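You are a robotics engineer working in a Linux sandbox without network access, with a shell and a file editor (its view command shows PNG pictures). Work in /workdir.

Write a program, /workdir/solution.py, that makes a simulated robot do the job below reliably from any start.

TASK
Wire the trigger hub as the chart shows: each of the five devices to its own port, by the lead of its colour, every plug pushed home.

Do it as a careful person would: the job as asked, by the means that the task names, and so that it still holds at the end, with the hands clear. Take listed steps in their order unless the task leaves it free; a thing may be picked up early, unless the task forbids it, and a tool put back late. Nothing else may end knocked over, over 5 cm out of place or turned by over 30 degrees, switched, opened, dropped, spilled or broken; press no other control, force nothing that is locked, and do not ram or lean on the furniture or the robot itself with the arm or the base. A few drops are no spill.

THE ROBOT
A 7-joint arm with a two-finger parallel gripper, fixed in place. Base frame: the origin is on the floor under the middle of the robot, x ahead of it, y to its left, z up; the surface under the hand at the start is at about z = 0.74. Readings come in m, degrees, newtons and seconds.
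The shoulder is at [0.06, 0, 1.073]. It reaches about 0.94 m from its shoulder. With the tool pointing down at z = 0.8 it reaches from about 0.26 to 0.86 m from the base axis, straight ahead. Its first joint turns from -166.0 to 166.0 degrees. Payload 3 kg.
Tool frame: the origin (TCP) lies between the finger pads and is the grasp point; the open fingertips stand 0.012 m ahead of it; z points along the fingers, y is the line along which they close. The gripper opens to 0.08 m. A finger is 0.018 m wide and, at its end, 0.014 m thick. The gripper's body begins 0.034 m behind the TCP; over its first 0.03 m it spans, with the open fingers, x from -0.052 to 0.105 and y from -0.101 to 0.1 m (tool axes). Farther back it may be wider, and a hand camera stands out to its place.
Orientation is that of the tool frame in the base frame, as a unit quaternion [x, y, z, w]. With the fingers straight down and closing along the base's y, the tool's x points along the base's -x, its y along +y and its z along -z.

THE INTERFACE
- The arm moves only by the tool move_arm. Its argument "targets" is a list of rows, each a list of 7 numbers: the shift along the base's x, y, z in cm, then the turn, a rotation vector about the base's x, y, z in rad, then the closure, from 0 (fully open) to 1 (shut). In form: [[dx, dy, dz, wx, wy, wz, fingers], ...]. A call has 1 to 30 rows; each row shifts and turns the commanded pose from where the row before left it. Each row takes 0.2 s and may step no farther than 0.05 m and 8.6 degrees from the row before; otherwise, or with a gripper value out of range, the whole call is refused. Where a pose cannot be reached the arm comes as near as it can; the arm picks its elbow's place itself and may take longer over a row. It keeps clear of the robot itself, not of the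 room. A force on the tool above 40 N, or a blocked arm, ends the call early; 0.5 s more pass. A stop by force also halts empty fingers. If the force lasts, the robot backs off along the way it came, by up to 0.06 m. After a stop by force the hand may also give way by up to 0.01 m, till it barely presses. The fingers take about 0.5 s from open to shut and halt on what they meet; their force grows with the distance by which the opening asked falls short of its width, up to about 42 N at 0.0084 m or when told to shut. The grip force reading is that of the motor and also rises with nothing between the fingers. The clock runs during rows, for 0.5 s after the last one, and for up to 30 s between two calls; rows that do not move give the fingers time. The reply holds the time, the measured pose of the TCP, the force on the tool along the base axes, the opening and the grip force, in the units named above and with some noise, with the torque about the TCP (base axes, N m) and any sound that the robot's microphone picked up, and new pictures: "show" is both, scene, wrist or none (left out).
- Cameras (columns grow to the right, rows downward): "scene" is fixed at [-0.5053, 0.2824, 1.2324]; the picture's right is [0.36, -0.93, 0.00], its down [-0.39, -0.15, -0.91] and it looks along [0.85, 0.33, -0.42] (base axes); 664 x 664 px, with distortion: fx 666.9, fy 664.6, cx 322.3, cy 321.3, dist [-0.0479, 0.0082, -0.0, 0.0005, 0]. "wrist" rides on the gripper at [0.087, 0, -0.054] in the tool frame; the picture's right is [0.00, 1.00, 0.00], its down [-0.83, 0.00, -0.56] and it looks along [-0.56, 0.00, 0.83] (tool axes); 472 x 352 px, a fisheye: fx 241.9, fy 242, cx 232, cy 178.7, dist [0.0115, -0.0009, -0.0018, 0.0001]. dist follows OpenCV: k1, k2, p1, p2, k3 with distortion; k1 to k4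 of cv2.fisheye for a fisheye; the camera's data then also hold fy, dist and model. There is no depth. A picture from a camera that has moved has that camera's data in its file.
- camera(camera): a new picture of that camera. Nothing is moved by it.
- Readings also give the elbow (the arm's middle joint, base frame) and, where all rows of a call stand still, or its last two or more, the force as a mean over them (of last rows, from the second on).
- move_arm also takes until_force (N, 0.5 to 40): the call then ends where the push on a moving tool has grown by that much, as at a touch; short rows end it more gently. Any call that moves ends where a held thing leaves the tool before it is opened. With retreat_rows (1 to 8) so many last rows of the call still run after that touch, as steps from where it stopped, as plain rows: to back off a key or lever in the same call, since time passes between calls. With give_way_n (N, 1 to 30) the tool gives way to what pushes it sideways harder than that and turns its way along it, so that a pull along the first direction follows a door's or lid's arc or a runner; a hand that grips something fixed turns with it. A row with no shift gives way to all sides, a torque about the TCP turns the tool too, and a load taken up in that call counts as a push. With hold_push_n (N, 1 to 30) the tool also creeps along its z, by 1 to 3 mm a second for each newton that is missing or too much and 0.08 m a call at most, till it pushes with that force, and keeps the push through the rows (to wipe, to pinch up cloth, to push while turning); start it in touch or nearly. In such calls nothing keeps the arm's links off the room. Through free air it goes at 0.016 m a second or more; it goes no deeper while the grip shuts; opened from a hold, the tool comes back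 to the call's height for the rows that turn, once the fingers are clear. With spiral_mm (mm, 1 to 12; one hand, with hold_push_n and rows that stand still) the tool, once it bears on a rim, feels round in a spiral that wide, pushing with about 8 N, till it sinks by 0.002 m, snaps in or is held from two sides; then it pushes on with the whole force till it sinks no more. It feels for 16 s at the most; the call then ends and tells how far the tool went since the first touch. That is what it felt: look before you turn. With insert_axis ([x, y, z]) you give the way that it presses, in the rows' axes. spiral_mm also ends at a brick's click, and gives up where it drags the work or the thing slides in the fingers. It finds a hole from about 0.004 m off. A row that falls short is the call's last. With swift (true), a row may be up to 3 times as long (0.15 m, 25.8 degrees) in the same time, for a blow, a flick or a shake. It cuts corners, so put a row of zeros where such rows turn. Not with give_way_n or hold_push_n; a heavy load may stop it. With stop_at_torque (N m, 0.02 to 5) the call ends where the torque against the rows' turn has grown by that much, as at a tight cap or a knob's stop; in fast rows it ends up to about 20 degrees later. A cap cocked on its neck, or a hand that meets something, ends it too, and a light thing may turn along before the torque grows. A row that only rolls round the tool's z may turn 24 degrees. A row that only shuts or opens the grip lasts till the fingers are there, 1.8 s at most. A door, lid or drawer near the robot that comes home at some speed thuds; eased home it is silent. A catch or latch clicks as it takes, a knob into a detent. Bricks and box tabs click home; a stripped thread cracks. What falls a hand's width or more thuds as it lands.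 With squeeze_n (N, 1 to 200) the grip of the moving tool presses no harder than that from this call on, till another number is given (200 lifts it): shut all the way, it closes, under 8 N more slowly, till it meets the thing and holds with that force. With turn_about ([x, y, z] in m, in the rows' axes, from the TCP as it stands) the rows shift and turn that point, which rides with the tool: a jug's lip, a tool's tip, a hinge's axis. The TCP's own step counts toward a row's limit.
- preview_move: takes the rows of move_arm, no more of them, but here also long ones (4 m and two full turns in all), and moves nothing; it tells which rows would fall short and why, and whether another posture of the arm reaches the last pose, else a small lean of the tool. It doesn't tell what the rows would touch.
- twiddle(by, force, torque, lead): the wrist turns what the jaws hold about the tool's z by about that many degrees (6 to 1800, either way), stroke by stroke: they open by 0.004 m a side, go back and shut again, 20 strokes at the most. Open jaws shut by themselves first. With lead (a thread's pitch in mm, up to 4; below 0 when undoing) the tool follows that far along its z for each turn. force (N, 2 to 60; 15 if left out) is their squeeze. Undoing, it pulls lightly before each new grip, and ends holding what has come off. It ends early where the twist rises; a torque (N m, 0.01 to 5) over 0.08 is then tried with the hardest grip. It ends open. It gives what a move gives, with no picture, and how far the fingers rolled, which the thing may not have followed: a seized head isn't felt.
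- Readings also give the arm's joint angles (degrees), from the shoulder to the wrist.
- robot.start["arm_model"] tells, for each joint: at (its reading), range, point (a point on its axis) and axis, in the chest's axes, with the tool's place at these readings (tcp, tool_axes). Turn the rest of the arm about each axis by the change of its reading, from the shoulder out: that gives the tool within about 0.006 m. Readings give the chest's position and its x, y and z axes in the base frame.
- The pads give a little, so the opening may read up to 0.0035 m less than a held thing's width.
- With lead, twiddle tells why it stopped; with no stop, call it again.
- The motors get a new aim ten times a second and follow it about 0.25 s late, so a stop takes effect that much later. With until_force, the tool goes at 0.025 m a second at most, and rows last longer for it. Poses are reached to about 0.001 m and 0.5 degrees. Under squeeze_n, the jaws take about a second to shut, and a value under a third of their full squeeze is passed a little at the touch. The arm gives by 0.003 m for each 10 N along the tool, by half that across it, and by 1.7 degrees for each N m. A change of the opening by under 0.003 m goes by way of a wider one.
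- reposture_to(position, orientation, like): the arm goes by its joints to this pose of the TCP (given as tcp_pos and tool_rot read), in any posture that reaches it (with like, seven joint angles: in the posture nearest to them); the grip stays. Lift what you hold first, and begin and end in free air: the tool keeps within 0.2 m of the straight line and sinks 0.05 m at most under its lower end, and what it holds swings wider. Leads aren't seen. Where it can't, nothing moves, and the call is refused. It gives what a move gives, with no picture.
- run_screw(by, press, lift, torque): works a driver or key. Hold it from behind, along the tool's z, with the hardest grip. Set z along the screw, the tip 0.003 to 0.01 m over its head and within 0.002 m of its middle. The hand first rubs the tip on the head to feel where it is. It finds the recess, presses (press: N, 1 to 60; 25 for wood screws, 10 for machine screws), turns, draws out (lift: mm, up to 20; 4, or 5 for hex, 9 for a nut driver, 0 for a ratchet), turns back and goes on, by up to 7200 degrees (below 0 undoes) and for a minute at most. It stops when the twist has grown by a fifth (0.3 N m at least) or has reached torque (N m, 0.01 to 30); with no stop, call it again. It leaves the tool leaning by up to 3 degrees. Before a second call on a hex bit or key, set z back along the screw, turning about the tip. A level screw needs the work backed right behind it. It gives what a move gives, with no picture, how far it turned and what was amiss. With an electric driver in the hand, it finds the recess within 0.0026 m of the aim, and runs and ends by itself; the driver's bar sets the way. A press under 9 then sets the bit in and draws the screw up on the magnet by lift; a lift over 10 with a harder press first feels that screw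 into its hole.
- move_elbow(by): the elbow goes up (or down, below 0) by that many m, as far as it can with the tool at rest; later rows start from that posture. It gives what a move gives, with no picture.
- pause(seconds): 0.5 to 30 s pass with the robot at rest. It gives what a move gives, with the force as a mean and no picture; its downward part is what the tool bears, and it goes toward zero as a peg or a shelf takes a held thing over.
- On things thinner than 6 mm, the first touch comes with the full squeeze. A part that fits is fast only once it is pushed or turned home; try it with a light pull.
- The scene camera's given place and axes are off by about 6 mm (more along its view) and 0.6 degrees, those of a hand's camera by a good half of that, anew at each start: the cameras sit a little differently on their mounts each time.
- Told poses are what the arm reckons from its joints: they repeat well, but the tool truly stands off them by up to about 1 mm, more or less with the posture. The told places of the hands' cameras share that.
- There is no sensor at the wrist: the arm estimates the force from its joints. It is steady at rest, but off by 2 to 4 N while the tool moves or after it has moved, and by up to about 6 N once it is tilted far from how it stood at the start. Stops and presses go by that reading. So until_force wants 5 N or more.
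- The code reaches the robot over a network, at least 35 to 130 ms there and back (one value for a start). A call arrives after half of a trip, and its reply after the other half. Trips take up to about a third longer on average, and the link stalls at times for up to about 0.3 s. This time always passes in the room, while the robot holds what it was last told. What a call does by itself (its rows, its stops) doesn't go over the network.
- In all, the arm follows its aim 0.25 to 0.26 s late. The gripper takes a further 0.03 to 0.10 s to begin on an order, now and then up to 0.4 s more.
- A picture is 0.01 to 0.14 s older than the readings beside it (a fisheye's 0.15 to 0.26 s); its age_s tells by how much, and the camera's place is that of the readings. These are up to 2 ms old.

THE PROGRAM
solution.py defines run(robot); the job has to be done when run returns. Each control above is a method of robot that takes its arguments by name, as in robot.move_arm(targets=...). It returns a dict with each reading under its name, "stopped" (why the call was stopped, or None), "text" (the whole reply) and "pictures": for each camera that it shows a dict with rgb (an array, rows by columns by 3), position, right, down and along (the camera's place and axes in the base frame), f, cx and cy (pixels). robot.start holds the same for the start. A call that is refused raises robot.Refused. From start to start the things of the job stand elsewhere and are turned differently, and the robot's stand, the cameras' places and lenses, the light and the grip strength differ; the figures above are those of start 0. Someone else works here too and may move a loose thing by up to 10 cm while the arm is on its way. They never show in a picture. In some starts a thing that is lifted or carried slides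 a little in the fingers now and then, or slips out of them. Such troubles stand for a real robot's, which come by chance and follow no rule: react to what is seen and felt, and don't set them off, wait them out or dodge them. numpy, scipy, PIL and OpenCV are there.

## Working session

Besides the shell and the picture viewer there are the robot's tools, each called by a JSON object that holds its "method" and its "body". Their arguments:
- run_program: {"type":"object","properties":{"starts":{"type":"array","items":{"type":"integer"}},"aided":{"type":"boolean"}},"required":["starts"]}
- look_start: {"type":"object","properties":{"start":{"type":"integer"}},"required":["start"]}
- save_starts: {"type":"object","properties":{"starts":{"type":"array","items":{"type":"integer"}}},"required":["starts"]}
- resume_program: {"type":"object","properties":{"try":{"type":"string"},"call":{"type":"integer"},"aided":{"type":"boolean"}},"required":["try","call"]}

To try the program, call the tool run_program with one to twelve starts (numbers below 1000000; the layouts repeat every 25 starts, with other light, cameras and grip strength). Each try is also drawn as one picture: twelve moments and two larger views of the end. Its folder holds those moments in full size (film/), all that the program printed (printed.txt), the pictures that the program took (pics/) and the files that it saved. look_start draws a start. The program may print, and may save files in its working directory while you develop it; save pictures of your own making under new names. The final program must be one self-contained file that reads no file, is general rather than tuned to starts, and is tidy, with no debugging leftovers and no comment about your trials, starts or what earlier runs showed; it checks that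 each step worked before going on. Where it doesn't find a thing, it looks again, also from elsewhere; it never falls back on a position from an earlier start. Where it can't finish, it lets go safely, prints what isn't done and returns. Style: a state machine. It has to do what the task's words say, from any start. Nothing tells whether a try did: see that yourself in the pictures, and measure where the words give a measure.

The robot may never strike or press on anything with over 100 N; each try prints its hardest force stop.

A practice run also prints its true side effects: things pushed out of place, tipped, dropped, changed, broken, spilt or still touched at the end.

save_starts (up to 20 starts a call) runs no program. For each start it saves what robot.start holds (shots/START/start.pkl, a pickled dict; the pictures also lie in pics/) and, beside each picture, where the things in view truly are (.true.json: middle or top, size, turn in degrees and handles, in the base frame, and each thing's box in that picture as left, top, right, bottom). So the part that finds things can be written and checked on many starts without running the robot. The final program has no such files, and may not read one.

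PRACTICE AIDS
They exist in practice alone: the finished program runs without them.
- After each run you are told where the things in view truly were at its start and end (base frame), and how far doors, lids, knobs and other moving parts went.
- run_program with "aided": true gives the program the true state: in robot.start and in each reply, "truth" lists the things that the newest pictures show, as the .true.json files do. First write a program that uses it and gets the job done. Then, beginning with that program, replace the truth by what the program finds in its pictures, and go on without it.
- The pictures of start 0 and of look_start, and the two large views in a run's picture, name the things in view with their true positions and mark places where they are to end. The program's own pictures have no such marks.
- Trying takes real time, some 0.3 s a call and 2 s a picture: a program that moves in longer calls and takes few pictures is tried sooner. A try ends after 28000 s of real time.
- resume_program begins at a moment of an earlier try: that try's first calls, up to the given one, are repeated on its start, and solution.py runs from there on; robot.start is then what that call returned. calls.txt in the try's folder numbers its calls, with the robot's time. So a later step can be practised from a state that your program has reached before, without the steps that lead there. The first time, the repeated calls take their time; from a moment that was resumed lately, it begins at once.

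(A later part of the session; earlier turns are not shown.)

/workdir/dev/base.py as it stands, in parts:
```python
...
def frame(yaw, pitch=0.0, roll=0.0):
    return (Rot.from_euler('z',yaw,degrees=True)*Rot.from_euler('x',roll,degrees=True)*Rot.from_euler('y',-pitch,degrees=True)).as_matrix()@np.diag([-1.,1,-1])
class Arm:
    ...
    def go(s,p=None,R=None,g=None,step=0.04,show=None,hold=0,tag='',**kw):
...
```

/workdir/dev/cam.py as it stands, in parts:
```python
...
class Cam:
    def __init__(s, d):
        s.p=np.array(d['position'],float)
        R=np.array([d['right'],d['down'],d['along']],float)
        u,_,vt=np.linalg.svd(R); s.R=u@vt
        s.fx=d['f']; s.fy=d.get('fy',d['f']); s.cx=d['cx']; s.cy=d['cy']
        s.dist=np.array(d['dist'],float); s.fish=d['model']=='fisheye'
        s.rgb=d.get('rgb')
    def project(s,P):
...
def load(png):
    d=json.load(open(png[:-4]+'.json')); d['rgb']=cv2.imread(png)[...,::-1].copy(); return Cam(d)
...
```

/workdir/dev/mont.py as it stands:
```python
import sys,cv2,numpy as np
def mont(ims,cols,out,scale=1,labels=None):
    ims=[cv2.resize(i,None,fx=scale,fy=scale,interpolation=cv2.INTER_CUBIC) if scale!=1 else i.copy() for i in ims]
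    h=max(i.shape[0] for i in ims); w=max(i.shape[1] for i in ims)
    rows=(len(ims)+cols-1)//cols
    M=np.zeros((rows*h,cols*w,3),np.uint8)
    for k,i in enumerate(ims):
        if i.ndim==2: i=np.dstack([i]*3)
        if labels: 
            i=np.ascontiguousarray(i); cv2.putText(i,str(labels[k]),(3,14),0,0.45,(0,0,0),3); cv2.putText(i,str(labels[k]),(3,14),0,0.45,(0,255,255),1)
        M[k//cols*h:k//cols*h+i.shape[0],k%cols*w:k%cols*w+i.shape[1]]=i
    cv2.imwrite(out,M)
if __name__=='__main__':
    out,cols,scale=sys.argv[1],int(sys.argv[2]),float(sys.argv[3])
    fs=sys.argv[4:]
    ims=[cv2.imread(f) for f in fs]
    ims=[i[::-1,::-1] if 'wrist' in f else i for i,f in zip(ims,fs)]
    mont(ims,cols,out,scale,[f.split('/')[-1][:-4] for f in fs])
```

```bash
cd /workdir; ls runs; cat runs/004*/printed.txt | cut -c1-260 | grep -E "beacon|table"; ls runs/004*/pics | grep png | tr '\n' ' '
```

```text
002_start1
003_start1
004_start1
go beacon0 [ 0.6357 -0.3837  0.7748] err [-44.3  -0.7  -1.2] [ 0.  -0.1  0.2] stopped in row 5: the force on the tool changed by as much as was asked; the commanded pose now lies on the row's line, as far along as the tool got [0.1, 0.0, -0.2] 0.0124 0.1 29.5 
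go beacon10 [ 0.6439 -0.382   0.7753] err [-36.1   1.   -0.7] [ 0.   0.2 -0.3] stopped in row 7: the force on the tool changed by as much as was asked; the commanded pose now lies on the row's line, as far along as the tool got [0.2, 0.9, 1.5] 0.0124 0.1 34.2 
go beacon20 [ 0.6542 -0.3839  0.7772] err [-25.8  -0.9   1.2] [ 0.1 -0.1  0.4] stopped in row 9: the force on the tool changed by as much as was asked; the commanded pose now lies on the row's line, as far along as the tool got [-0.9, 1.7, 1.3] 0.0124 0.1 38.8
go table 0 0 [ 0.3692 -0.1497  0.7527] err [-0.8  0.3  7.7] [ 0.1  0.1 -0.4] stopped in row 8: the force on the tool passed its limit at 40 N (the readings are from after the stop); the commanded pose is now the measured one [-1.0, 1.1, -0.4] 0.0124 0.1 52.1 [
go table 10 0 [ 0.3703 -0.1499  0.7542] err [0.3 0.1 9.2] [-0.2 -0.2  0. ] stopped in row 8: the force on the tool passed its limit at 40 N (the readings are from after the stop); the commanded pose is now the measured one [0.4, 0.0, 0.3] 0.0124 0.0 57.6 []
go table 20 0 [ 0.3696 -0.1501  0.7548] err [-0.4 -0.1  9.8] [-0.1  0.1 -0. ] stopped in row 8: the force on the tool changed by as much as was asked; the commanded pose now lies on the row's line, as far along as the tool got [0.1, -0.1, -0.6] 0.0122 0.0 62.5
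go table 27 0 [ 0.3711 -0.1495  0.7552] err [ 1.1  0.5 10.2] [ 0.4  0.1 -0. ] stopped in row 7: the force on the tool changed by as much as was asked; the commanded pose now lies on the row's line, as far along as the tool got [-0.6, 1.0, -1.2] 0.0124 0.1 67.2
go table 0 20 [ 0.3695 -0.1499  0.7586] err [-0.5  0.1 13.6] [-0.4  0.  -0.2] stopped in row 6: the force on the tool changed by as much as was asked; the commanded pose now lies on the row's line, as far along as the tool got [0.2, 1.5, 0.9] 0.0124 0.0 72.8 [
go table 0 28 [ 0.3719 -0.1537  0.7814] err [ 1.9 -3.7 36.4] [1.  2.4 0.3] None [-0.8, 1.9, 1.2] 0.0124 0.0 78.1 []
go table 0 -28 [ 0.3707 -0.1527  0.7747] err [ 0.7 -2.7 29.7] [  1.2 -45.9  -0.2] None [-0.3, 0.3, 1.6] 0.0124 0.0 84.0 []
go table 15 25 [ 0.3737 -0.1576  0.7967] err [ 3.7 -7.6 51.7] [12.3 -2.   7.5] None [-0.4, 1.4, 1.9] 0.0124 0.1 89.8 []
000_scene.png 000_wrist.png 001_wrist.png 002_wrist.png 003_wrist.png 005_wrist.png 006_wrist.png 007_wrist.png 009_wrist.png 010_wrist.png 011_wrist.png 012_wrist.png 013_wrist.png 015_wrist.png 019_scene.png 019_wrist.png 022_scene.png 022_wrist.png 025_scene.png 025_wrist.png 069_wrist.png 070_wrist.png 072_wrist.png 073_wrist.png 
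```

```bash
cd /workdir; python3 -c "
import cv2,sys,numpy as np
sys.path.insert(0,'dev')
from mont import mont
P='runs/004_start1/pics/'
ims=[cv2.imread(P+f'{n:03d}_scene.png')[130:350,210:430] for n in (19,22,25)]
ims.append(cv2.imread('shots/2/pics/000_scene.png')[0:220,0:220])
mont(ims,4,'tmp/a.png',1.7)
a=cv2.imread('tmp/a.png')
ims=[cv2.imread(P+f'{n:03d}_wrist.png')[::-1,::-1] for n in (13,15,25,2,3,9)]
mont(ims,3,'tmp/b.png')
b=cv2.imread('tmp/b.png'); b=np.pad(b,((0,0),(0,a.shape[1]-b.shape[1]),(0,0)))
cv2.imwrite('tmp/a.png',np.vstack([a,b]))
"
```

```text
(no output)
```

View /workdir/tmp/a.png

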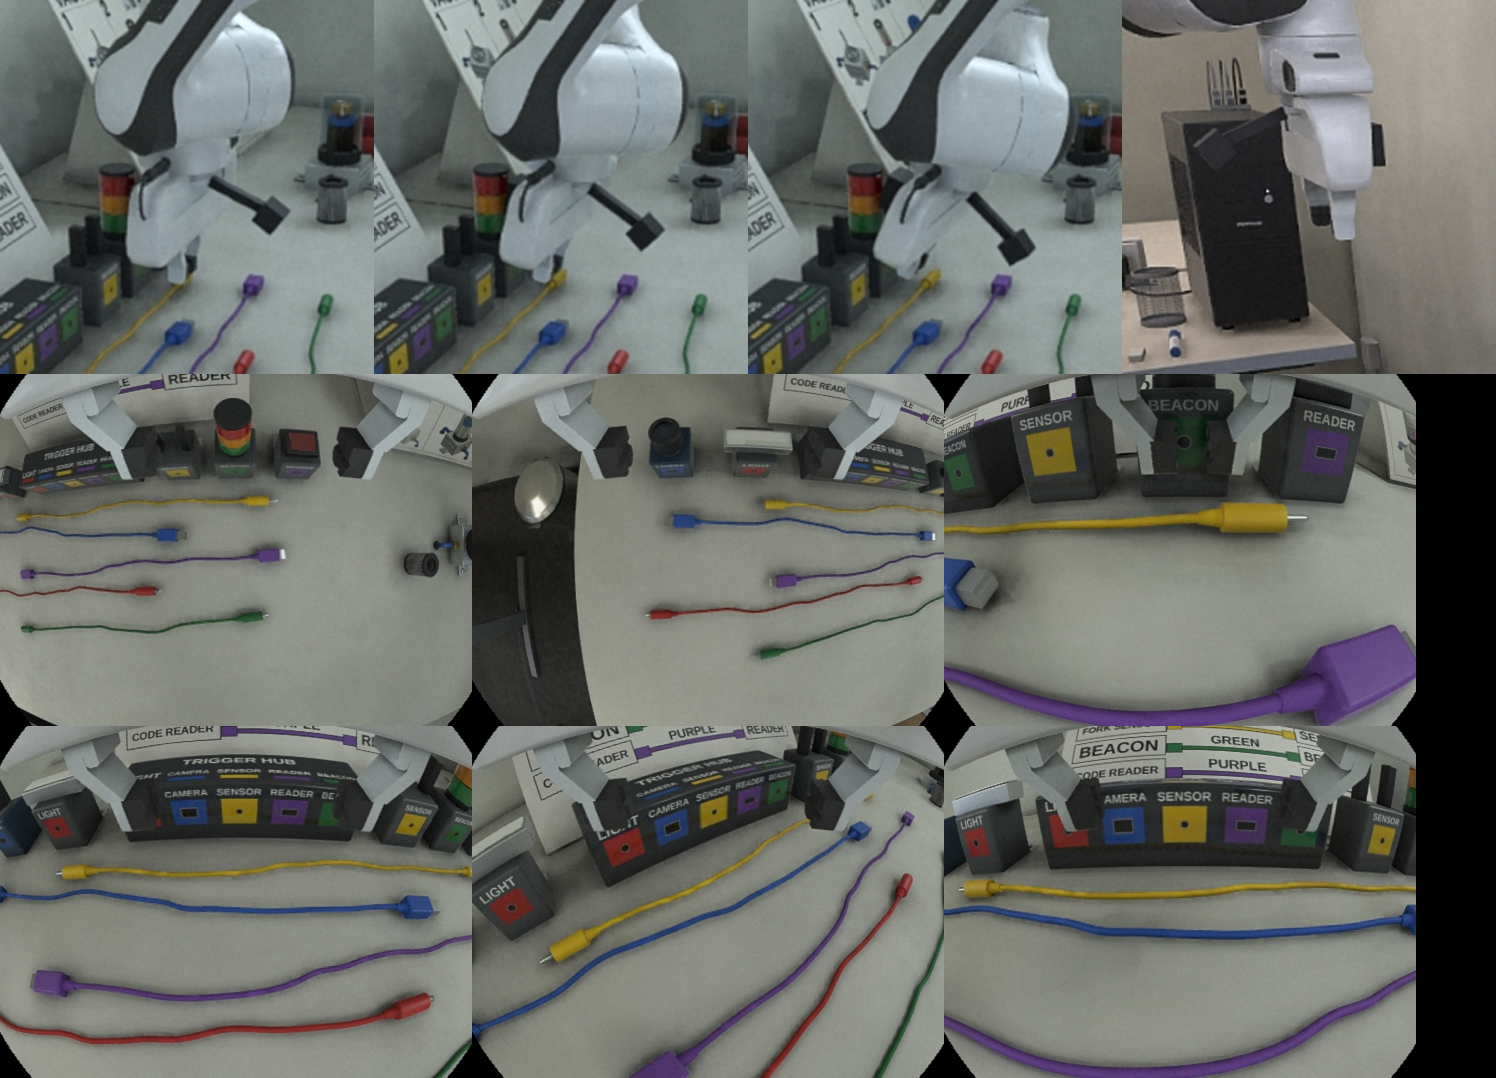

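```bash
cd /workdir/dev; cat > m4.py <<'EOF'
from cam import *
from mont import mont
for cam in ('wrist','scene'):
  for s in range(12):
    c=load(f'../shots/{s}/pics/000_{cam}.png'); t=json.load(open(f'../shots/{s}/pics/000_scene.true.json'))
    pl=[x for x in t['things'] if 'plug' in x['name']]
    ctr=np.mean([x['centre'] for x in pl],0)
    G=ctr+np.random.uniform(-.1,.1,(400,3))*[1,1,0]
    uv=c.project(G).round().astype(int); ok=(uv>=0).all(1)&(uv[:,0]<c.rgb.shape[1])&(uv[:,1]<c.rgb.shape[0])
    if ok.sum()<10: continue
    tab=np.median(c.rgb[uv[ok,1],uv[ok,0]],0)
    o={}
    for x in pl:
        u,v=c.project(np.array(x['centre'])+[0,0,.003]).round().astype(int)
        if 2<u<c.rgb.shape[1]-2 and 2<v<c.rgb.shape[0]-2:
            col=np.median(c.rgb[v-1:v+2,u-1:u+2].reshape(-1,3),0)/tab*160
            h=cv2.cvtColor(np.clip(col,0,255).astype(np.float32).reshape(1,1,3)/255,cv2.COLOR_RGB2HSV)[0,0]
            if h[1]>o.get(x['name'][:3],(0,0))[1]/100: o[x['name'][:3]]=(int(h[0]),int(h[1]*100),int(h[2]*255))
    print(cam,s,tab,o)
ims=[cv2.imread('../runs/004_start1/pics/%03d_wrist.png'%n)[::-1,::-1][0:130,x:x+200] for n,x in ((69,40),(70,90),(72,140))]
ims.append(cv2.resize(cv2.imread('../shots/8/pics/000_scene.png')[90:188,170:320],(200,130),interpolation=cv2.INTER_CUBIC))
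mont([np.clip((i/255.)**0.6*255,0,255).astype(np.uint8) for i in ims],2,'../tmp/a.png',3)
EOF
python3 m4.py
```

```text
wrist 0 [130.  129.5 125.5] {'blu': (222, 68, 164), 'red': (359, 48, 142), 'yel': (44, 57, 183), 'gre': (139, 54, 109), 'pur': (262, 44, 164)}
wrist 1 [128. 129. 120.] {'blu': (220, 72, 157), 'red': (1, 67, 152), 'yel': (46, 74, 190), 'gre': (136, 51, 109), 'pur': (267, 55, 136)}
wrist 2 [130. 126. 124.] {'blu': (221, 71, 140), 'red': (4, 60, 124), 'yel': (46, 67, 171), 'gre': (139, 31, 93), 'pur': (268, 55, 132)}
wrist 3 [131. 130. 122.] {'blu': (222, 68, 133), 'red': (1, 43, 139), 'yel': (45, 64, 146), 'gre': (137, 39, 113), 'pur': (267, 49, 124)}
wrist 4 [126. 132. 129.] {'blu': (224, 58, 153), 'red': (358, 49, 147), 'yel': (46, 77, 184), 'gre': (141, 43, 117), 'pur': (268, 56, 133)}
wrist 5 [133.  135.  129.5] {'blu': (222, 64, 151), 'red': (359, 56, 134), 'yel': (45, 61, 184), 'gre': (138, 49, 90), 'pur': (261, 43, 160)}
wrist 6 [161. 152. 140.] {'blu': (223, 65, 149), 'red': (359, 54, 153), 'yel': (48, 55, 189), 'gre': (138, 47, 123), 'pur': (264, 53, 144)}
wrist 7 [153. 156. 150.] {'blu': (220, 70, 148), 'red': (359, 40, 143), 'yel': (46, 63, 145), 'gre': (137, 54, 77), 'pur': (267, 53, 121)}
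wrist 8 [145. 145. 138.] {'blu': (221, 71, 160), 'red': (2, 69, 142), 'yel': (48, 78, 190), 'gre': (137, 52, 105), 'pur': (267, 54, 151)}
wrist 9 [131. 133. 130.] {'blu': (221, 71, 160), 'red': (1, 64, 145), 'yel': (46, 70, 195), 'gre': (133, 46, 107), 'pur': (268, 53, 135)}
wrist 10 [160. 160. 156.] {'blu': (222, 69, 136), 'red': (2, 65, 135), 'yel': (45, 67, 162), 'gre': (136, 41, 91), 'pur': (268, 50, 131)}
wrist 11 [164. 168. 168.] {'blu': (220, 68, 134), 'red': (2, 57, 131), 'yel': (50, 45, 135), 'gre': (136, 42, 94), 'pur': (268, 51, 134)}
scene 0 [148. 153. 153.] {'blu': (221, 66, 111), 'red': (357, 24, 107), 'yel': (49, 17, 85), 'gre': (138, 36, 100), 'pur': (265, 53, 72)}
scene 1 [138. 147. 145.] {'blu': (221, 66, 136), 'red': (1, 63, 132), 'yel': (45, 67, 161), 'gre': (147, 34, 82), 'pur': (254, 40, 100)}
scene 2 [136. 133. 133.] {'blu': (225, 60, 115), 'red': (2, 64, 127), 'yel': (48, 79, 200), 'gre': (138, 53, 110), 'pur': (267, 54, 145)}
scene 3 [143. 145. 135.] {'blu': (221, 63, 103), 'red': (342, 9, 121), 'yel': (51, 31, 111), 'gre': (143, 13, 100), 'pur': (267, 48, 109)}
scene 4 [147. 148. 143.] {'blu': (224, 50, 136), 'red': (355, 40, 142), 'yel': (42, 5, 142), 'gre': (208, 2, 181), 'pur': (240, 4, 167)}
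scene 5 [122. 121. 114.] {'blu': (222, 59, 157), 'red': (357, 44, 158), 'yel': (45, 59, 195), 'gre': (136, 40, 119), 'pur': (266, 50, 140)}
scene 6 [154.5 150.  141. ] {'blu': (222, 66, 158), 'red': (0, 60, 177), 'yel': (46, 75, 205), 'gre': (144, 6, 145), 'pur': (271, 29, 119)}
scene 7 [167. 161. 151.] {'blu': (221, 69, 134), 'red': (3, 60, 121), 'yel': (45, 75, 157), 'gre': (135, 46, 111), 'pur': (268, 52, 115)}
scene 8 [128. 131. 129.] {'blu': (223, 69, 153), 'red': (359, 55, 172), 'yel': (45, 64, 211), 'gre': (138, 44, 119), 'pur': (267, 56, 158)}
scene 9 [141. 145. 144.] {'blu': (222, 50, 118), 'red': (1, 17, 107), 'yel': (52, 32, 103), 'gre': (138, 3, 110), 'pur': (268, 46, 102)}
scene 10 [112. 117. 113.] {'blu': (223, 71, 154), 'red': (2, 58, 175), 'yel': (45, 79, 182), 'gre': (134, 41, 118), 'pur': (266, 56, 145)}
scene 11 [169. 178. 184.] {'blu': (222, 6, 152), 'red': (202, 1, 175), 'yel': (115, 1, 131), 'gre': (156, 1, 187), 'pur': (263, 7, 166)}
```

View /workdir/tmp/a.png

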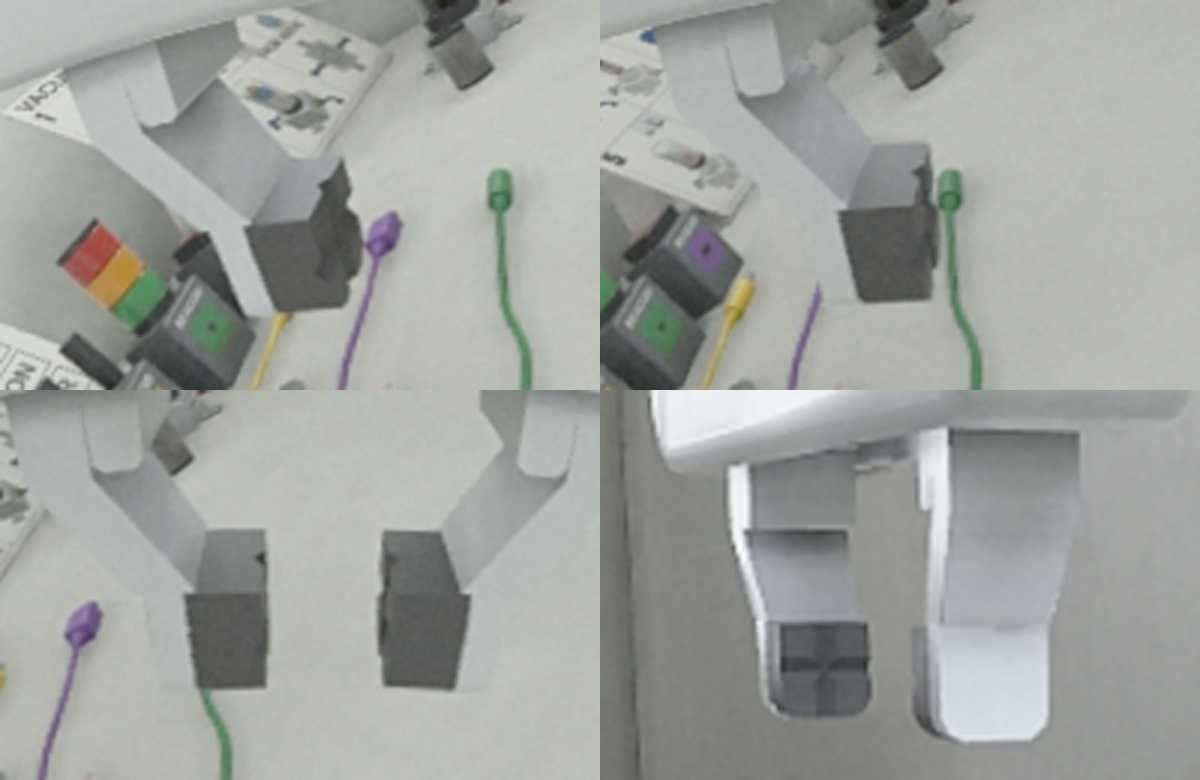

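```bash
cd /workdir/dev; cat > p1_view.py <<'EOF'
import itertools

import cv2
import numpy as np
from scipy import ndimage
from scipy.optimize import least_squares
from scipy.spatial.transform import Rotation
from scipy.special import expit

# ------------------------------------------------------------------ the things
TABLE_Z = 0.74
PORT_HEIGHT = 0.030                 # a socket's middle over the table
PORT_PITCH = 0.042                  # between the hub's ports
PLATE = (0.030, 0.026)              # the coloured plate round a socket
HUES = {"red": 1, "yellow": 46, "green": 137, "blue": 221, "purple": 267}
COLOURS = list(HUES)
SOCKET = {"red": (0.0066, 0.0066), "yellow": (0.0046, 0.0046), "green": (0.0066, 0.0066),
          "blue": (0.0130, 0.0088), "purple": (0.0130, 0.0054)}
FLAT = ("blue", "purple")           # box-shaped plugs; the others are round
UP = np.array([0.0, 0.0, 1.0])


def heading(angle):
    return np.array([np.cos(angle), np.sin(angle), 0.0])


def leftward(angle):
    return np.array([-np.sin(angle), np.cos(angle), 0.0])


def wrap(angle):
    return (angle + np.pi) % (2 * np.pi) - np.pi


# -------------------------------------------------------------------- pictures
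class View:
    """A picture with its camera; `mount` corrects the camera's told pose."""

    def __init__(self, picture, mount=None):
        u, _, vt = np.linalg.svd(np.array([picture[k] for k in ("right", "down", "along")], float))
        self.told_axes = u @ vt
        self.told_place = np.array(picture["position"], float)
        self.focal = np.array([picture["f"], picture.get("fy", picture["f"])], float)
        self.centre = np.array([picture["cx"], picture["cy"]], float)
        self.dist = np.array(picture.get("dist", np.zeros(5)), float)
        self.fisheye = picture.get("model") == "fisheye"
        self.remount(np.zeros(6) if mount is None else mount)
        self._balance(np.asarray(picture["rgb"], np.float32))

    def remount(self, mount):
        self.axes = Rotation.from_rotvec(mount[3:]).as_matrix() @ self.told_axes
        self.place = self.told_place + mount[:3] @ self.told_axes

    def _balance(self, rgb):
        """Scale the picture so that the table is a neutral 1, and label its colours."""
        sample = rgb[::4, ::4].reshape(-1, 3)
        light = sample.mean(1)
        pale = (light > np.percentile(light, 50)) & (np.ptp(sample, axis=1) < 0.25 * light)
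        self.rgb = rgb / np.maximum(np.median(sample[pale] if pale.any() else sample, 0), 1).astype(np.float32)
        hue, saturation, value = cv2.split(cv2.cvtColor(cv2.GaussianBlur(self.rgb, (0, 0), 0.6), cv2.COLOR_RGB2HSV))
        self.chroma = saturation * value
        self.label = np.full(hue.shape, -1, np.int8)
        vivid = (saturation > 0.24) & (self.chroma > 0.085)
        for index, colour in enumerate(COLOURS):
            self.label[vivid & (np.abs((hue - HUES[colour] + 180) % 360 - 180) < 19)] = index

    def mask(self, colour):
        return self.label == COLOURS.index(colour)

    def project(self, points):
        x, y, z = np.moveaxis((np.asarray(points, float) - self.place) @ self.axes.T, -1, 0)
        if self.fisheye:
            radius = np.hypot(x, y) + 1e-12
            angle = np.arctan2(radius, z)
            scale = angle * self._radial(angle ** 2) / radius
        else:
            z = np.maximum(z, 1e-3)
            scale = self._radial((x * x + y * y) / z ** 2) / z
        return np.stack([x * scale, y * scale], -1) * self.focal + self.centre

    def _radial(self, square):
        k = self.dist[:4] if self.fisheye else self.dist[:2]
        return 1 + square * np.polyval(k[::-1], square)

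    def rays(self, pixels):
        flat = (np.asarray(pixels, float) - self.centre) / self.focal
        bent = np.linalg.norm(flat, axis=-1, keepdims=True) + 1e-12
        true = bent
        for _ in range(5):
            true = bent / self._radial(true ** 2)
        angle = true if self.fisheye else np.arctan(true)
        return np.concatenate([flat / bent * np.sin(angle), np.cos(angle)], -1) @ self.axes

    def on_plane(self, pixels, point, normal):
        rays = self.rays(pixels)
        return self.place + rays * (((point - self.place) @ normal) / (rays @ normal))[..., None]

    def inside(self, pixels, margin=2):
        """Whether the pixels lie in the usable part of the picture."""
        height, width = self.label.shape
        x, y = np.moveaxis(pixels, -1, 0)
        good = (x > margin) & (y > margin) & (x < width - 1 - margin) & (y < height - 1 - margin)
        if self.fisheye:
            good &= np.hypot(x - width / 2, y - height / 2) < 0.52 * width - margin
        return good

    def labels_at(self, points):
        """The colour index that each point shows: -1 for none, -2 out of the picture."""
        pixels = self.project(points)
        seen = self.inside(pixels)
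        x, y = np.moveaxis(np.where(seen[..., None], np.rint(pixels), 0).astype(int), -1, 0)
        return np.where(seen, self.label[y, x], -2)


# ----------------------------------------------------------------------- ports
def plate_points(centre, yaw, across, upward):
    """Points of a port's face; `yaw` is the way in which a plug goes in."""
    across, upward = np.meshgrid(across, upward)
    return centre + across.reshape(-1, 1) * leftward(yaw) + upward.reshape(-1, 1) * UP


def plate_score(view, colour, centre, yaw):
    """Near 1 where the colour fills a plate at this place and ends beside it."""
    index = COLOURS.index(colour)
    inner = plate_points(centre, yaw, np.linspace(-0.011, 0.011, 4), [-0.009, -0.006, 0.006, 0.009])
    outer = np.vstack([plate_points(centre, yaw, [-0.021, 0.021], [-0.008, 0, 0.008]),
                       plate_points(centre, yaw, [-0.01, 0, 0.01], [-0.02, 0.02])])
    return np.mean(view.labels_at(inner) == index) - np.mean(view.labels_at(outer) == index)


def find_hub(view):
    """The hub as (middle port, yaw, colours from the right to the left), or None."""
    level = np.array([0, 0, TABLE_Z + PORT_HEIGHT])
    spots = []
    for colour in COLOURS:
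        _, _, stats, centres = cv2.connectedComponentsWithStats(view.mask(colour).astype(np.uint8))
        for pixel in centres[1:][stats[1:, cv2.CC_STAT_AREA] >= 12]:
            if view.rays(pixel)[2] < -0.05:
                spots.append((colour, view.on_plane(pixel, level, UP)))
    best, best_score = None, 0.5
    for (first_colour, first), (last_colour, last) in itertools.combinations(spots, 2):
        if first_colour == last_colour or abs(np.linalg.norm(last - first) / (4 * PORT_PITCH) - 1) > 0.15:
            continue
        yaw = np.arctan2(first[0] - last[0], last[1] - first[1])
        places = np.linspace(first, last, 5)
        if heading(yaw) @ (first - view.place) < 0:
            yaw, places = wrap(yaw + np.pi), places[::-1]
        scores = np.array([[plate_score(view, c, place, yaw) for c in COLOURS] for place in places])
        order = scores.argmax(1)
        if len(set(order)) == 5 and scores.max(1).mean() > best_score:
            best, best_score = (places[2], yaw, [COLOURS[i] for i in order]), scores.max(1).mean()
    return best


def fit_plate(view, colour, centre, yaw):
    """The pixel of a socket's middle, from a fit of plate and socket; None unless it is in clear view."""
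    corners = view.project(plate_points(centre, yaw, [-0.024, 0.024], [-0.022, 0.022]))
    rim = view.project(plate_points(centre, yaw, [-0.016, 0.016], [-0.014, 0.014]))
    if not view.inside(rim).all():
        return None
    low = np.maximum(corners.min(0), 0).astype(int)
    high = np.minimum(corners.max(0), np.array(view.label.shape[::-1]) - 1).astype(int)
    pixels = np.stack(np.meshgrid(np.arange(low[0], high[0] + 1), np.arange(low[1], high[1] + 1)), -1).reshape(-1, 2)
    face = np.array([leftward(yaw), UP])
    spots = (view.on_plane(pixels, centre, heading(yaw)) - centre) @ face.T
    rgb = view.rgb[pixels[:, 1], pixels[:, 0]]
    blur = 0.55 * np.array(PLATE) / [np.linalg.norm(rim[1] - rim[0]), np.linalg.norm(rim[2] - rim[0])]
    half_plate, half_socket = np.array(PLATE) / 2, np.array(SOCKET[colour]) / 2

    def misfit(shift, near):
        offset = np.abs(spots[near] - shift)
        plate = expit((half_plate - offset) / blur).prod(1)
        if colour in FLAT:
            socket, ring = (expit((half_socket + grow - offset) / blur).prod(1) for grow in (0, 0.0008))
        else:
            radius = np.linalg.norm(offset, axis=1)
            socket, ring = (expit((half_socket[0] + grow - radius) / blur.mean()) for grow in (0, 0.0008))
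        slope = spots[near] * 50 * plate[:, None]
        basis = np.column_stack([np.ones(len(plate)), plate, socket, ring, slope])
        return (basis @ np.linalg.lstsq(basis, rgb[near], rcond=None)[0] - rgb[near]).ravel()

    shift = np.zeros(2)
    for _ in range(2):
        near = (np.abs(spots - shift) < half_plate + [0.003, 0.0018]).all(1)
        if near.sum() < 100:
            return None
        fit = least_squares(misfit, shift, args=(near,), x_scale=0.001, diff_step=None, max_nfev=12)
        shift = fit.x
    unexplained = np.mean(fit.fun ** 2) / rgb[near].var(0).mean()
    found = centre + shift @ face
    fit_plate.q = unexplained, plate_score(view, colour, found, yaw)
    if unexplained > 0.3 or plate_score(view, colour, found, yaw) < 0.6:
        return None
    return view.project(found)
EOF
cat > util.py <<'EOF'
import json,cv2,numpy as np,glob
from mont import mont
def pic(png):
    d=json.load(open(png[:-4]+'.json')); d['rgb']=cv2.imread(png)[...,::-1].copy(); return d
def bgr(view): return np.clip(view.rgb[...,::-1]*150,0,255).astype(np.uint8).copy()
EOF
cat > t1.py <<'EOF'
from p1_view import *
from util import *
import time
for s in range(12):
    for cam in ('scene','wrist'):
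        t=time.time(); v=View(pic(f'../shots/{s}/pics/000_{cam}.png')); h=find_hub(v)
        print(s,cam,h and (h[0].round(3),np.degrees(h[1]).round(1),h[2]),round(time.time()-t,2))
ports=[('blue',0.1527),('red',.0471),('red',-.0547),('blue',-.0964),('yellow',-.1389),('purple',-.1809),('green',-.2229),('yellow',-.3076),('green',-.3834),('purple',-.4635)]
obs=[]
for f in sorted(glob.glob('../runs/004_start1/pics/0[01]*wrist.png')+glob.glob('../runs/003_start1/pics/0[01]*wrist.png')):
    v=View(pic(f)); o=[]
    for k,(c,y) in enumerate(ports):
        fit_plate.q=None
        px=fit_plate(v,c,np.array([0.6785,y,0.773]),0.0)
        if fit_plate.q: o.append((k,px is not None,round(float(fit_plate.q[0]),2),round(float(fit_plate.q[1]),1)))
        if px is not None: obs.append((f,v,k,px,fit_plate.q))
    print(f[8:11],f[-13:-10],' '.join(f'{a}:{"+" if b else "-"}{c}/{d}' for a,b,c,d in o))
import pickle; pickle.dump(obs,open('../tmp/obs.pkl','wb'))
EOF
python3 t1.py
```

```text
0 scene (array([0.256, 0.749, 0.77 ]), np.float64(90.5), ['green', 'purple', 'yellow', 'blue', 'red']) 0.2
0 wrist (array([0.234, 0.73 , 0.77 ]), np.float64(89.7), ['green', 'purple', 'yellow', 'blue', 'red']) 0.14
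1 scene (array([ 0.686, -0.16 ,  0.77 ]), np.float64(0.2), ['green', 'purple', 'yellow', 'blue', 'red']) 0.17
1 wrist (array([ 0.687, -0.143,  0.77 ]), np.float64(1.0), ['green', 'purple', 'yellow', 'blue', 'red']) 0.17
2 scene (array([ 0.683, -0.218,  0.77 ]), np.float64(0.0), ['green', 'purple', 'yellow', 'blue', 'red']) 0.21
2 wrist (array([ 0.678, -0.239,  0.77 ]), np.float64(-0.1), ['green', 'purple', 'yellow', 'blue', 'red']) 0.24
3 scene (array([0.182, 0.746, 0.77 ]), np.float64(90.1), ['green', 'purple', 'yellow', 'blue', 'red']) 0.17
3 wrist (array([0.186, 0.74 , 0.77 ]), np.float64(90.4), ['green', 'purple', 'yellow', 'blue', 'red']) 0.17
4 scene (array([0.113, 0.722, 0.77 ]), np.float64(90.0), ['green', 'purple', 'yellow', 'blue', 'red']) 0.18
4 wrist (array([0.13, 0.73, 0.77]), np.float64(90.1), ['green', 'purple', 'yellow', 'blue', 'red']) 0.21
5 scene (array([0.092, 0.739, 0.77 ]), np.float64(88.7), ['green', 'purple', 'yellow', 'blue', 'red']) 0.2
5 wrist (array([0.088, 0.73 , 0.77 ]), np.float64(89.9), ['green', 'purple', 'yellow', 'blue', 'red']) 0.26
6 scene (array([ 0.687, -0.223,  0.77 ]), np.float64(-2.1), ['green', 'purple', 'yellow', 'blue', 'red']) 0.18
6 wrist (array([ 0.681, -0.236,  0.77 ]), np.float64(0.1), ['green', 'purple', 'yellow', 'blue', 'red']) 0.2
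7 scene (array([0.017, 0.738, 0.77 ]), np.float64(91.1), ['green', 'purple', 'yellow', 'blue', 'red']) 0.21
7 wrist (array([0.033, 0.727, 0.77 ]), np.float64(88.9), ['green', 'purple', 'yellow', 'blue', 'red']) 0.17
8 scene (array([ 0.686, -0.042,  0.77 ]), np.float64(-0.3), ['green', 'purple', 'yellow', 'blue', 'red']) 0.21
8 wrist (array([ 0.688, -0.033,  0.77 ]), np.float64(-0.8), ['green', 'purple', 'yellow', 'blue', 'red']) 0.19
9 scene (array([ 0.7  , -0.133,  0.77 ]), np.float64(-0.3), ['green', 'purple', 'yellow', 'blue', 'red']) 0.21
9 wrist (array([ 0.679, -0.139,  0.77 ]), np.float64(0.2), ['green', 'purple', 'yellow', 'blue', 'red']) 0.21
10 scene (array([ 0.68, -0.19,  0.77]), np.float64(0.1), ['green', 'purple', 'yellow', 'blue', 'red']) 0.21
10 wrist (array([ 0.68 , -0.193,  0.77 ]), np.float64(-0.3), ['green', 'purple', 'yellow', 'blue', 'red']) 0.21
11 scene (array([0.023, 0.717, 0.77 ]), np.float64(88.0), ['green', 'purple', 'yellow', 'blue', 'red']) 0.15
11 wrist (array([0.031, 0.725, 0.77 ]), np.float64(90.5), ['green', 'purple', 'yellow', 'blue', 'red']) 0.12
003 000 0:-0.06/0.0 1:+0.09/1.0 2:+0.09/1.0 3:+0.04/1.0 4:+0.05/1.0 5:+0.05/1.0 6:+0.11/1.0
003 001 0:-0.83/0.0 1:+0.12/1.0 2:+0.05/1.0 3:+0.05/1.0 4:+0.17/1.0 5:-0.45/0.0 6:-0.21/0.0 7:+0.06/1.0 8:+0.25/0.9
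003 002 1:+0.15/1.0 2:-0.67/1.0 3:-0.19/0.0 4:+0.23/0.8 5:+0.05/1.0 6:+0.14/1.0 7:+0.07/1.0 8:-0.4/0.8 9:-0.52/0.2
003 003 0:-0.06/0.2 1:+0.25/0.6 2:+0.07/1.0 3:+0.05/1.0
003 005 0:-0.09/0.2 1:-0.52/0.8
003 006 0:-0.04/0.2 1:+0.07/1.0 2:-0.54/0.6 3:+0.05/1.0
003 007 1:+0.07/1.0 2:+0.06/1.0 3:+0.06/1.0 4:-0.66/0.5 5:+0.05/1.0 6:+0.23/1.0
003 008 2:+0.07/1.0 3:-0.42/-0.2 4:+0.05/1.0 5:+0.07/1.0 6:-0.75/0.6 7:+0.05/1.0
003 010 3:+0.06/1.0 4:+0.05/1.0 5:-0.38/-0.2 6:+0.11/1.0 7:+0.25/0.8 8:+0.17/0.8
003 011 5:+0.05/1.0 6:+0.14/1.0 7:+0.07/1.0 8:-0.31/0.9 9:+0.05/1.0
003 012 7:+0.05/1.0 8:+0.16/0.9 9:+0.29/0.8
003 013 7:+0.06/1.0 8:+0.23/1.0 9:+0.07/1.0
003 015 3:+0.07/1.0 4:+0.05/1.0 5:+0.05/1.0 6:-0.36/0.0 7:+0.07/1.0 8:-0.7/0.1 9:+0.05/1.0
003 016 6:+0.17/0.8 7:-0.43/0.0
003 017 6:+0.17/0.8 7:-0.38/0.0
003 018 7:-0.62/0.1
003 019 
004 000 0:-0.06/0.0 1:+0.09/1.0 2:+0.09/1.0 3:+0.04/1.0 4:+0.05/1.0 5:+0.05/1.0 6:+0.11/1.0
004 001 0:-0.1/0.5 1:+0.14/1.0 2:+0.09/1.0 3:+0.05/1.0 4:+0.05/1.0 5:+0.05/1.0 6:+0.18/0.9 7:+0.07/1.0 8:+0.27/1.0 9:-0.49/0.2
004 002 1:+0.08/1.0 2:-0.74/0.1 3:+0.05/1.0 4:+0.06/1.0 5:+0.05/1.0 6:-0.46/0.4 7:+0.07/1.0
004 003 1:+0.04/1.0 2:+0.05/1.0 3:+0.04/1.0 4:+0.05/1.0 5:+0.03/1.0 6:+0.19/0.9 7:-0.15/0.5 8:-0.22/0.0 9:-0.35/0.0
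004 005 0:-0.22/0.0 1:-0.56/0.0 2:+0.2/1.0 3:+0.06/1.0 4:+0.08/1.0 5:+0.07/1.0 6:+0.13/1.0 7:+0.09/1.0
004 006 0:-0.07/0.5 1:+0.08/1.0 2:+0.08/1.0 3:+0.05/1.0 4:+0.06/1.0 5:+0.09/1.0 6:-0.29/0.0
004 007 2:-0.65/0.1 3:+0.21/0.6 4:+0.06/1.0 5:+0.05/1.0 6:+0.14/1.0 7:+0.06/1.0 8:+0.23/1.0 9:-0.52/0.2
004 009 1:+0.08/1.0 2:-0.54/0.6 3:+0.08/1.0 4:+0.04/1.0 5:+0.05/1.0 6:-0.44/-0.2 7:+0.05/1.0
004 010 2:-0.42/0.6 3:+0.19/0.8 4:+0.07/1.0 5:+0.08/1.0 6:-0.4/0.0
004 011 0:-0.07/0.5 1:-0.53/1.0 2:+0.18/0.8 3:+0.05/1.0 4:+0.11/1.0 5:+0.06/1.0 6:+0.17/1.0 7:-0.53/0.0 8:+0.25/1.0
004 012 0:-0.08/0.5 1:-0.54/1.0 2:+0.18/0.8 3:+0.06/1.0 4:+0.1/1.0 5:+0.06/1.0 6:+0.16/1.0 7:-0.53/0.0 8:+0.27/0.9
004 013 4:+0.1/1.0 5:-0.11/0.4 6:-0.26/0.0 7:+0.09/1.0 8:-0.23/0.5 9:+0.17/0.9
004 015 0:+0.13/0.8 1:+0.14/1.0 2:-0.74/0.0 3:-0.6/0.1 4:+0.12/0.7
004 019 7:+0.07/1.0 8:-0.69/0.7 9:+0.07/1.0
```

```bash
cd /workdir/dev; cat > t2.py <<'EOF'
from p1_view import *
from util import *
import pickle
obs=pickle.load(open('../tmp/obs.pkl','rb'))
ports=[('blue',0.1527),('red',.0471),('red',-.0547),('blue',-.0964),('yellow',-.1389),('purple',-.1809),('green',-.2229),('yellow',-.3076),('green',-.3834),('purple',-.4635)]
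def ba(obs,verbose=False):
    views={id(o[1]):o[1] for o in obs}
    X0=np.array([[0.6785,y,0.773] for c,y in ports])
    def res(x):
        for v in views.values(): v.remount(x[:6])
        X=X0+x[6:].reshape(-1,3)
        return np.concatenate([o[1].project(X[o[2]])-o[3] for o in obs]+[x[6:]/0.1])
    f=least_squares(res,np.zeros(36),loss='soft_l1',f_scale=0.3,x_scale=0.001)
    r=f.fun[:2*len(obs)].reshape(-1,2)
    cov=np.linalg.inv(f.jac.T@f.jac)*0.3**2
    print('mount',(f.x[:3]*1000).round(2),np.degrees(f.x[3:6]).round(2),'sd',(np.sqrt(np.diag(cov))[:3]*1000).round(2),'med res',np.median(np.abs(r),0).round(2),len(obs))
    X=X0+f.x[6:].reshape(-1,3)
    if verbose:
        print(X.round(4))
        last=None
        for o,e in zip(obs,r):
            if o[0]!=last: print(); print(o[0][8:11],o[0][-13:-10],end=' ')
            last=o[0]; print(f'{o[2]}:({e[0]:.1f},{e[1]:.1f}|{o[4][0]:.2f})',end=' ')
        print()
    else: print(X[4].round(4))
ba([o for o in obs if '_000_' not in o[0] and o[4][0]<0.3 and not ('003_s' in o[0] and int(o[0][-13:-10])>15)],True)
ba([o for o in obs if '004_s' in o[0] and o[4][0]<0.12])
ba([o for o in obs if '004_s' in o[0] and o[4][0]<0.12 and 2<=o[2]<=6 and 1<=int(o[0][-13:-10])<=12])
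ba([o for o in obs if '004_s' in o[0] and o[4][0]<0.12 and 2<=o[2]<=6 and int(o[0][-13:-10]) in (1,3,5,9,11)])
EOF
python3 t2.py
```

```text
mount [4.01 0.03 3.43] [-0.09 -0.12 -0.3 ] sd [0.28 0.32 0.23] med res [0.29 0.24] 121
[[ 0.6799  0.1558  0.774 ]
 [ 0.681   0.051   0.7712]
 [ 0.6812 -0.0502  0.7711]
 [ 0.681  -0.0922  0.7712]
 [ 0.6812 -0.1343  0.7713]
 [ 0.6807 -0.1763  0.7715]
 [ 0.6806 -0.2183  0.7714]
 [ 0.6806 -0.3044  0.7713]
 [ 0.6806 -0.3796  0.7713]
 [ 0.6809 -0.4594  0.7712]]

003 000 1:(0.1,-0.0|0.09) 2:(0.0,0.0|0.09) 3:(0.0,0.0|0.04) 4:(0.0,-0.0|0.05) 5:(-0.0,-0.0|0.05) 6:(-0.1,-0.1|0.11) 
003 001 1:(0.5,-0.4|0.12) 2:(0.5,-0.4|0.05) 3:(0.4,-0.4|0.05) 4:(0.2,-0.4|0.17) 7:(0.4,-0.5|0.06) 8:(0.4,-0.2|0.25) 
003 002 1:(0.2,0.1|0.15) 4:(-1.0,-0.2|0.23) 5:(-0.1,-0.2|0.05) 6:(-0.0,-0.2|0.14) 7:(-0.3,-0.4|0.07) 
003 003 1:(0.5,-0.2|0.25) 2:(-0.7,1.5|0.07) 3:(-0.8,1.5|0.05) 
003 006 1:(-0.6,0.3|0.07) 3:(-0.1,0.2|0.05) 
003 007 1:(0.8,-0.0|0.07) 2:(0.9,0.1|0.06) 3:(1.2,0.2|0.06) 5:(1.1,0.4|0.05) 6:(1.2,0.2|0.23) 
003 008 2:(0.4,-0.8|0.07) 4:(1.1,-0.9|0.05) 5:(1.4,-0.7|0.07) 7:(1.4,-0.7|0.05) 
003 010 3:(0.3,0.1|0.06) 4:(0.3,0.2|0.05) 6:(0.7,0.1|0.11) 7:(1.6,-0.7|0.25) 8:(0.8,0.1|0.17) 
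003 011 5:(-0.2,0.4|0.05) 6:(-0.6,0.1|0.14) 7:(-1.5,0.0|0.07) 9:(-0.7,-0.3|0.05) 
003 012 7:(0.3,0.2|0.05) 8:(-0.0,0.0|0.16) 9:(1.3,-0.1|0.29) 
003 013 7:(0.5,-0.0|0.06) 8:(-0.0,0.0|0.23) 9:(-0.0,-0.1|0.07) 
003 015 3:(-0.0,-0.2|0.07) 4:(-0.0,-0.1|0.05) 5:(0.3,-0.0|0.05) 7:(-0.1,-0.2|0.07) 9:(0.1,-0.0|0.05) 
004 000 1:(0.1,-0.0|0.09) 2:(0.0,0.0|0.09) 3:(0.0,0.0|0.04) 4:(0.0,-0.0|0.05) 5:(-0.0,-0.0|0.05) 6:(-0.1,-0.1|0.11) 
004 001 1:(-0.3,1.0|0.14) 2:(-0.6,1.0|0.09) 3:(-0.8,1.1|0.05) 4:(-0.8,1.0|0.05) 5:(-0.8,0.7|0.05) 6:(-0.6,0.4|0.18) 7:(-0.6,0.4|0.07) 8:(-0.5,0.5|0.27) 
004 002 1:(-0.2,-0.0|0.08) 3:(-0.4,-0.2|0.05) 4:(-0.3,-0.1|0.06) 5:(-0.3,-0.1|0.05) 7:(-0.1,-0.6|0.07) 
004 003 1:(-0.4,-0.0|0.04) 2:(-0.2,-0.3|0.05) 3:(0.0,-0.4|0.04) 4:(0.1,-0.4|0.05) 5:(-0.1,-0.4|0.03) 6:(-0.2,-0.6|0.19) 
004 005 2:(0.3,-0.1|0.20) 3:(0.2,0.1|0.06) 4:(0.0,0.3|0.08) 5:(0.0,0.4|0.07) 6:(-0.0,0.3|0.13) 7:(-0.3,0.4|0.09) 
004 006 1:(0.2,0.4|0.08) 2:(-0.2,0.4|0.08) 3:(-0.1,0.3|0.05) 4:(-0.2,0.3|0.06) 5:(-0.2,0.2|0.09) 
004 007 3:(-2.0,-0.9|0.21) 4:(-1.5,-0.7|0.06) 5:(-1.4,-0.9|0.05) 6:(-1.2,-1.1|0.14) 7:(-0.9,-1.1|0.06) 8:(-0.8,-0.9|0.23) 
004 009 1:(0.2,-0.6|0.08) 3:(0.8,-0.2|0.08) 4:(1.0,0.2|0.04) 5:(1.0,0.5|0.05) 7:(0.6,0.6|0.05) 
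004 010 3:(-1.4,-0.1|0.19) 4:(-1.0,-0.2|0.07) 5:(-1.0,-0.3|0.08) 
004 011 2:(-0.4,0.2|0.18) 3:(0.2,0.1|0.05) 4:(0.3,-0.0|0.11) 5:(0.3,-0.0|0.06) 6:(0.1,-0.2|0.17) 8:(0.0,-0.2|0.25) 
004 012 2:(-0.4,0.2|0.18) 3:(0.2,0.1|0.06) 4:(0.2,0.1|0.10) 5:(0.2,0.1|0.06) 6:(0.1,-0.0|0.16) 8:(0.1,-0.0|0.27) 
004 013 4:(0.9,1.2|0.10) 7:(0.5,0.9|0.09) 9:(0.1,1.2|0.17) 
004 015 0:(-0.0,-0.0|0.13) 1:(-0.2,0.3|0.14) 4:(-3.2,1.5|0.12) 
004 019 7:(-0.1,0.5|0.07) 9:(-0.3,0.6|0.07) 
mount [ 4.14 -1.28  3.65] [ 0.11 -0.2  -0.4 ] sd [0.44 0.6  0.45] med res [0.25 0.25] 51
[ 0.6811 -0.1338  0.7706]
mount [ 3.78 -2.49  4.89] [0.41 0.19 0.53] sd [0.54 1.18 0.94] med res [0.18 0.15] 31
[ 0.6815 -0.1342  0.7697]
mount [4.9  6.35 7.74] [-0.29  0.56  0.08] sd [0.5  2.63 1.13] med res [0.07 0.09] 17
[ 0.6813 -0.1355  0.7755]
```

```bash
cd /workdir; cat > dev/e1.py <<'EOF'
TIP=dict(red=.009,green=.009,yellow=.013,blue=.012,purple=.008)
def plugs(l,c): 
    return sorted([t for t in l['truth'] if t['name']==c+' plug'],key=lambda t:t['centre'][1])
def short(t): return (t['centre'],t['yaw'],t['tilt'],t['foot_top_z'])
def extra(l): return [x for x in l['text'].split('\n') if x.split(':')[0] not in ('time_s','tcp_pos','tool_rot','force','wrist_torque','grip_width','gripper_force','joint angles','elbow','chest position','chest axes','joints allow a turn about the tool\'s z of','stops so far')]
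TH=25
def wire(a,c,t,y,dz=0,dy=0):
    hd=t['yaw']+90; hd=(hd+180)%360-180
    h=np.array([np.cos(np.radians(hd)),np.sin(np.radians(hd)),0])
    front=np.array(t['centre'])+(0.0195-TIP[c]/2)*h
    p=front-0.021*h
    a.go([a.p[0],a.p[1],max(a.p[2],0.86)])
    a.go([p[0],p[1],0.86],frame(hd,TH),g=0.68)
    a.go([p[0],p[1],0.785],hold=1,show='wrist')
    a.go([p[0],p[1],0.76],hold=1)
    a.go([p[0],p[1],0.7555],step=0.001,hold=1,show='wrist')
    l=a.go(g=1.0,hold=3,show='both',tag='grip'); print([short(x) for x in plugs(l,c)])
    l=a.go([p[0],p[1],0.80],hold=1,step=0.02,show='both',tag='lift'); print([short(x) for x in plugs(l,c)])
    x0=0.681-0.021-TIP[c]
    z=0.779+dz; y+=dy
    a.go([x0-0.06,y,0.81],frame(0,TH),step=0.02)
    l=a.go([x0-0.02,y,z],hold=2,step=0.02,show='both',tag='pre'); print([short(x) for x in plugs(l,c)])
    l=a.go([x0-0.003,y,z],hold=2,step=0.01,show='wrist',tag='near')
    for k in range(-1,int(TIP[c]*1000)+7,2):
        l=a.go([x0+k*0.001,y,z],hold=2,step=0.001,tag='in%d'%k); print('    ',extra(l))
        if l['force'][0]<-18: break
    l=a.go(hold=1,show='both'); print([short(x) for x in plugs(l,c)])
    a.go(a.p-[0.002,0,0],hold=2)
    a.go(g=0.72,hold=2)
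    l=a.go(a.p+[-0.015,0,0.04],show='both',hold=1); print([short(x) for x in plugs(l,c)])
    l=a.go([0.56,y,0.95],frame(0,-20),show='both',hold=1)
    return l
def run(robot):
    a=Arm(robot)
    g=plugs(robot.start,'green'); r=plugs(robot.start,'red')
    l=wire(a,'green',g[0],-0.3796)
    l=wire(a,'green',plugs(l,'green')[1],-0.2183)
EOF
cat dev/base.py dev/e1.py > solution.py
```

```text
(no output)
```

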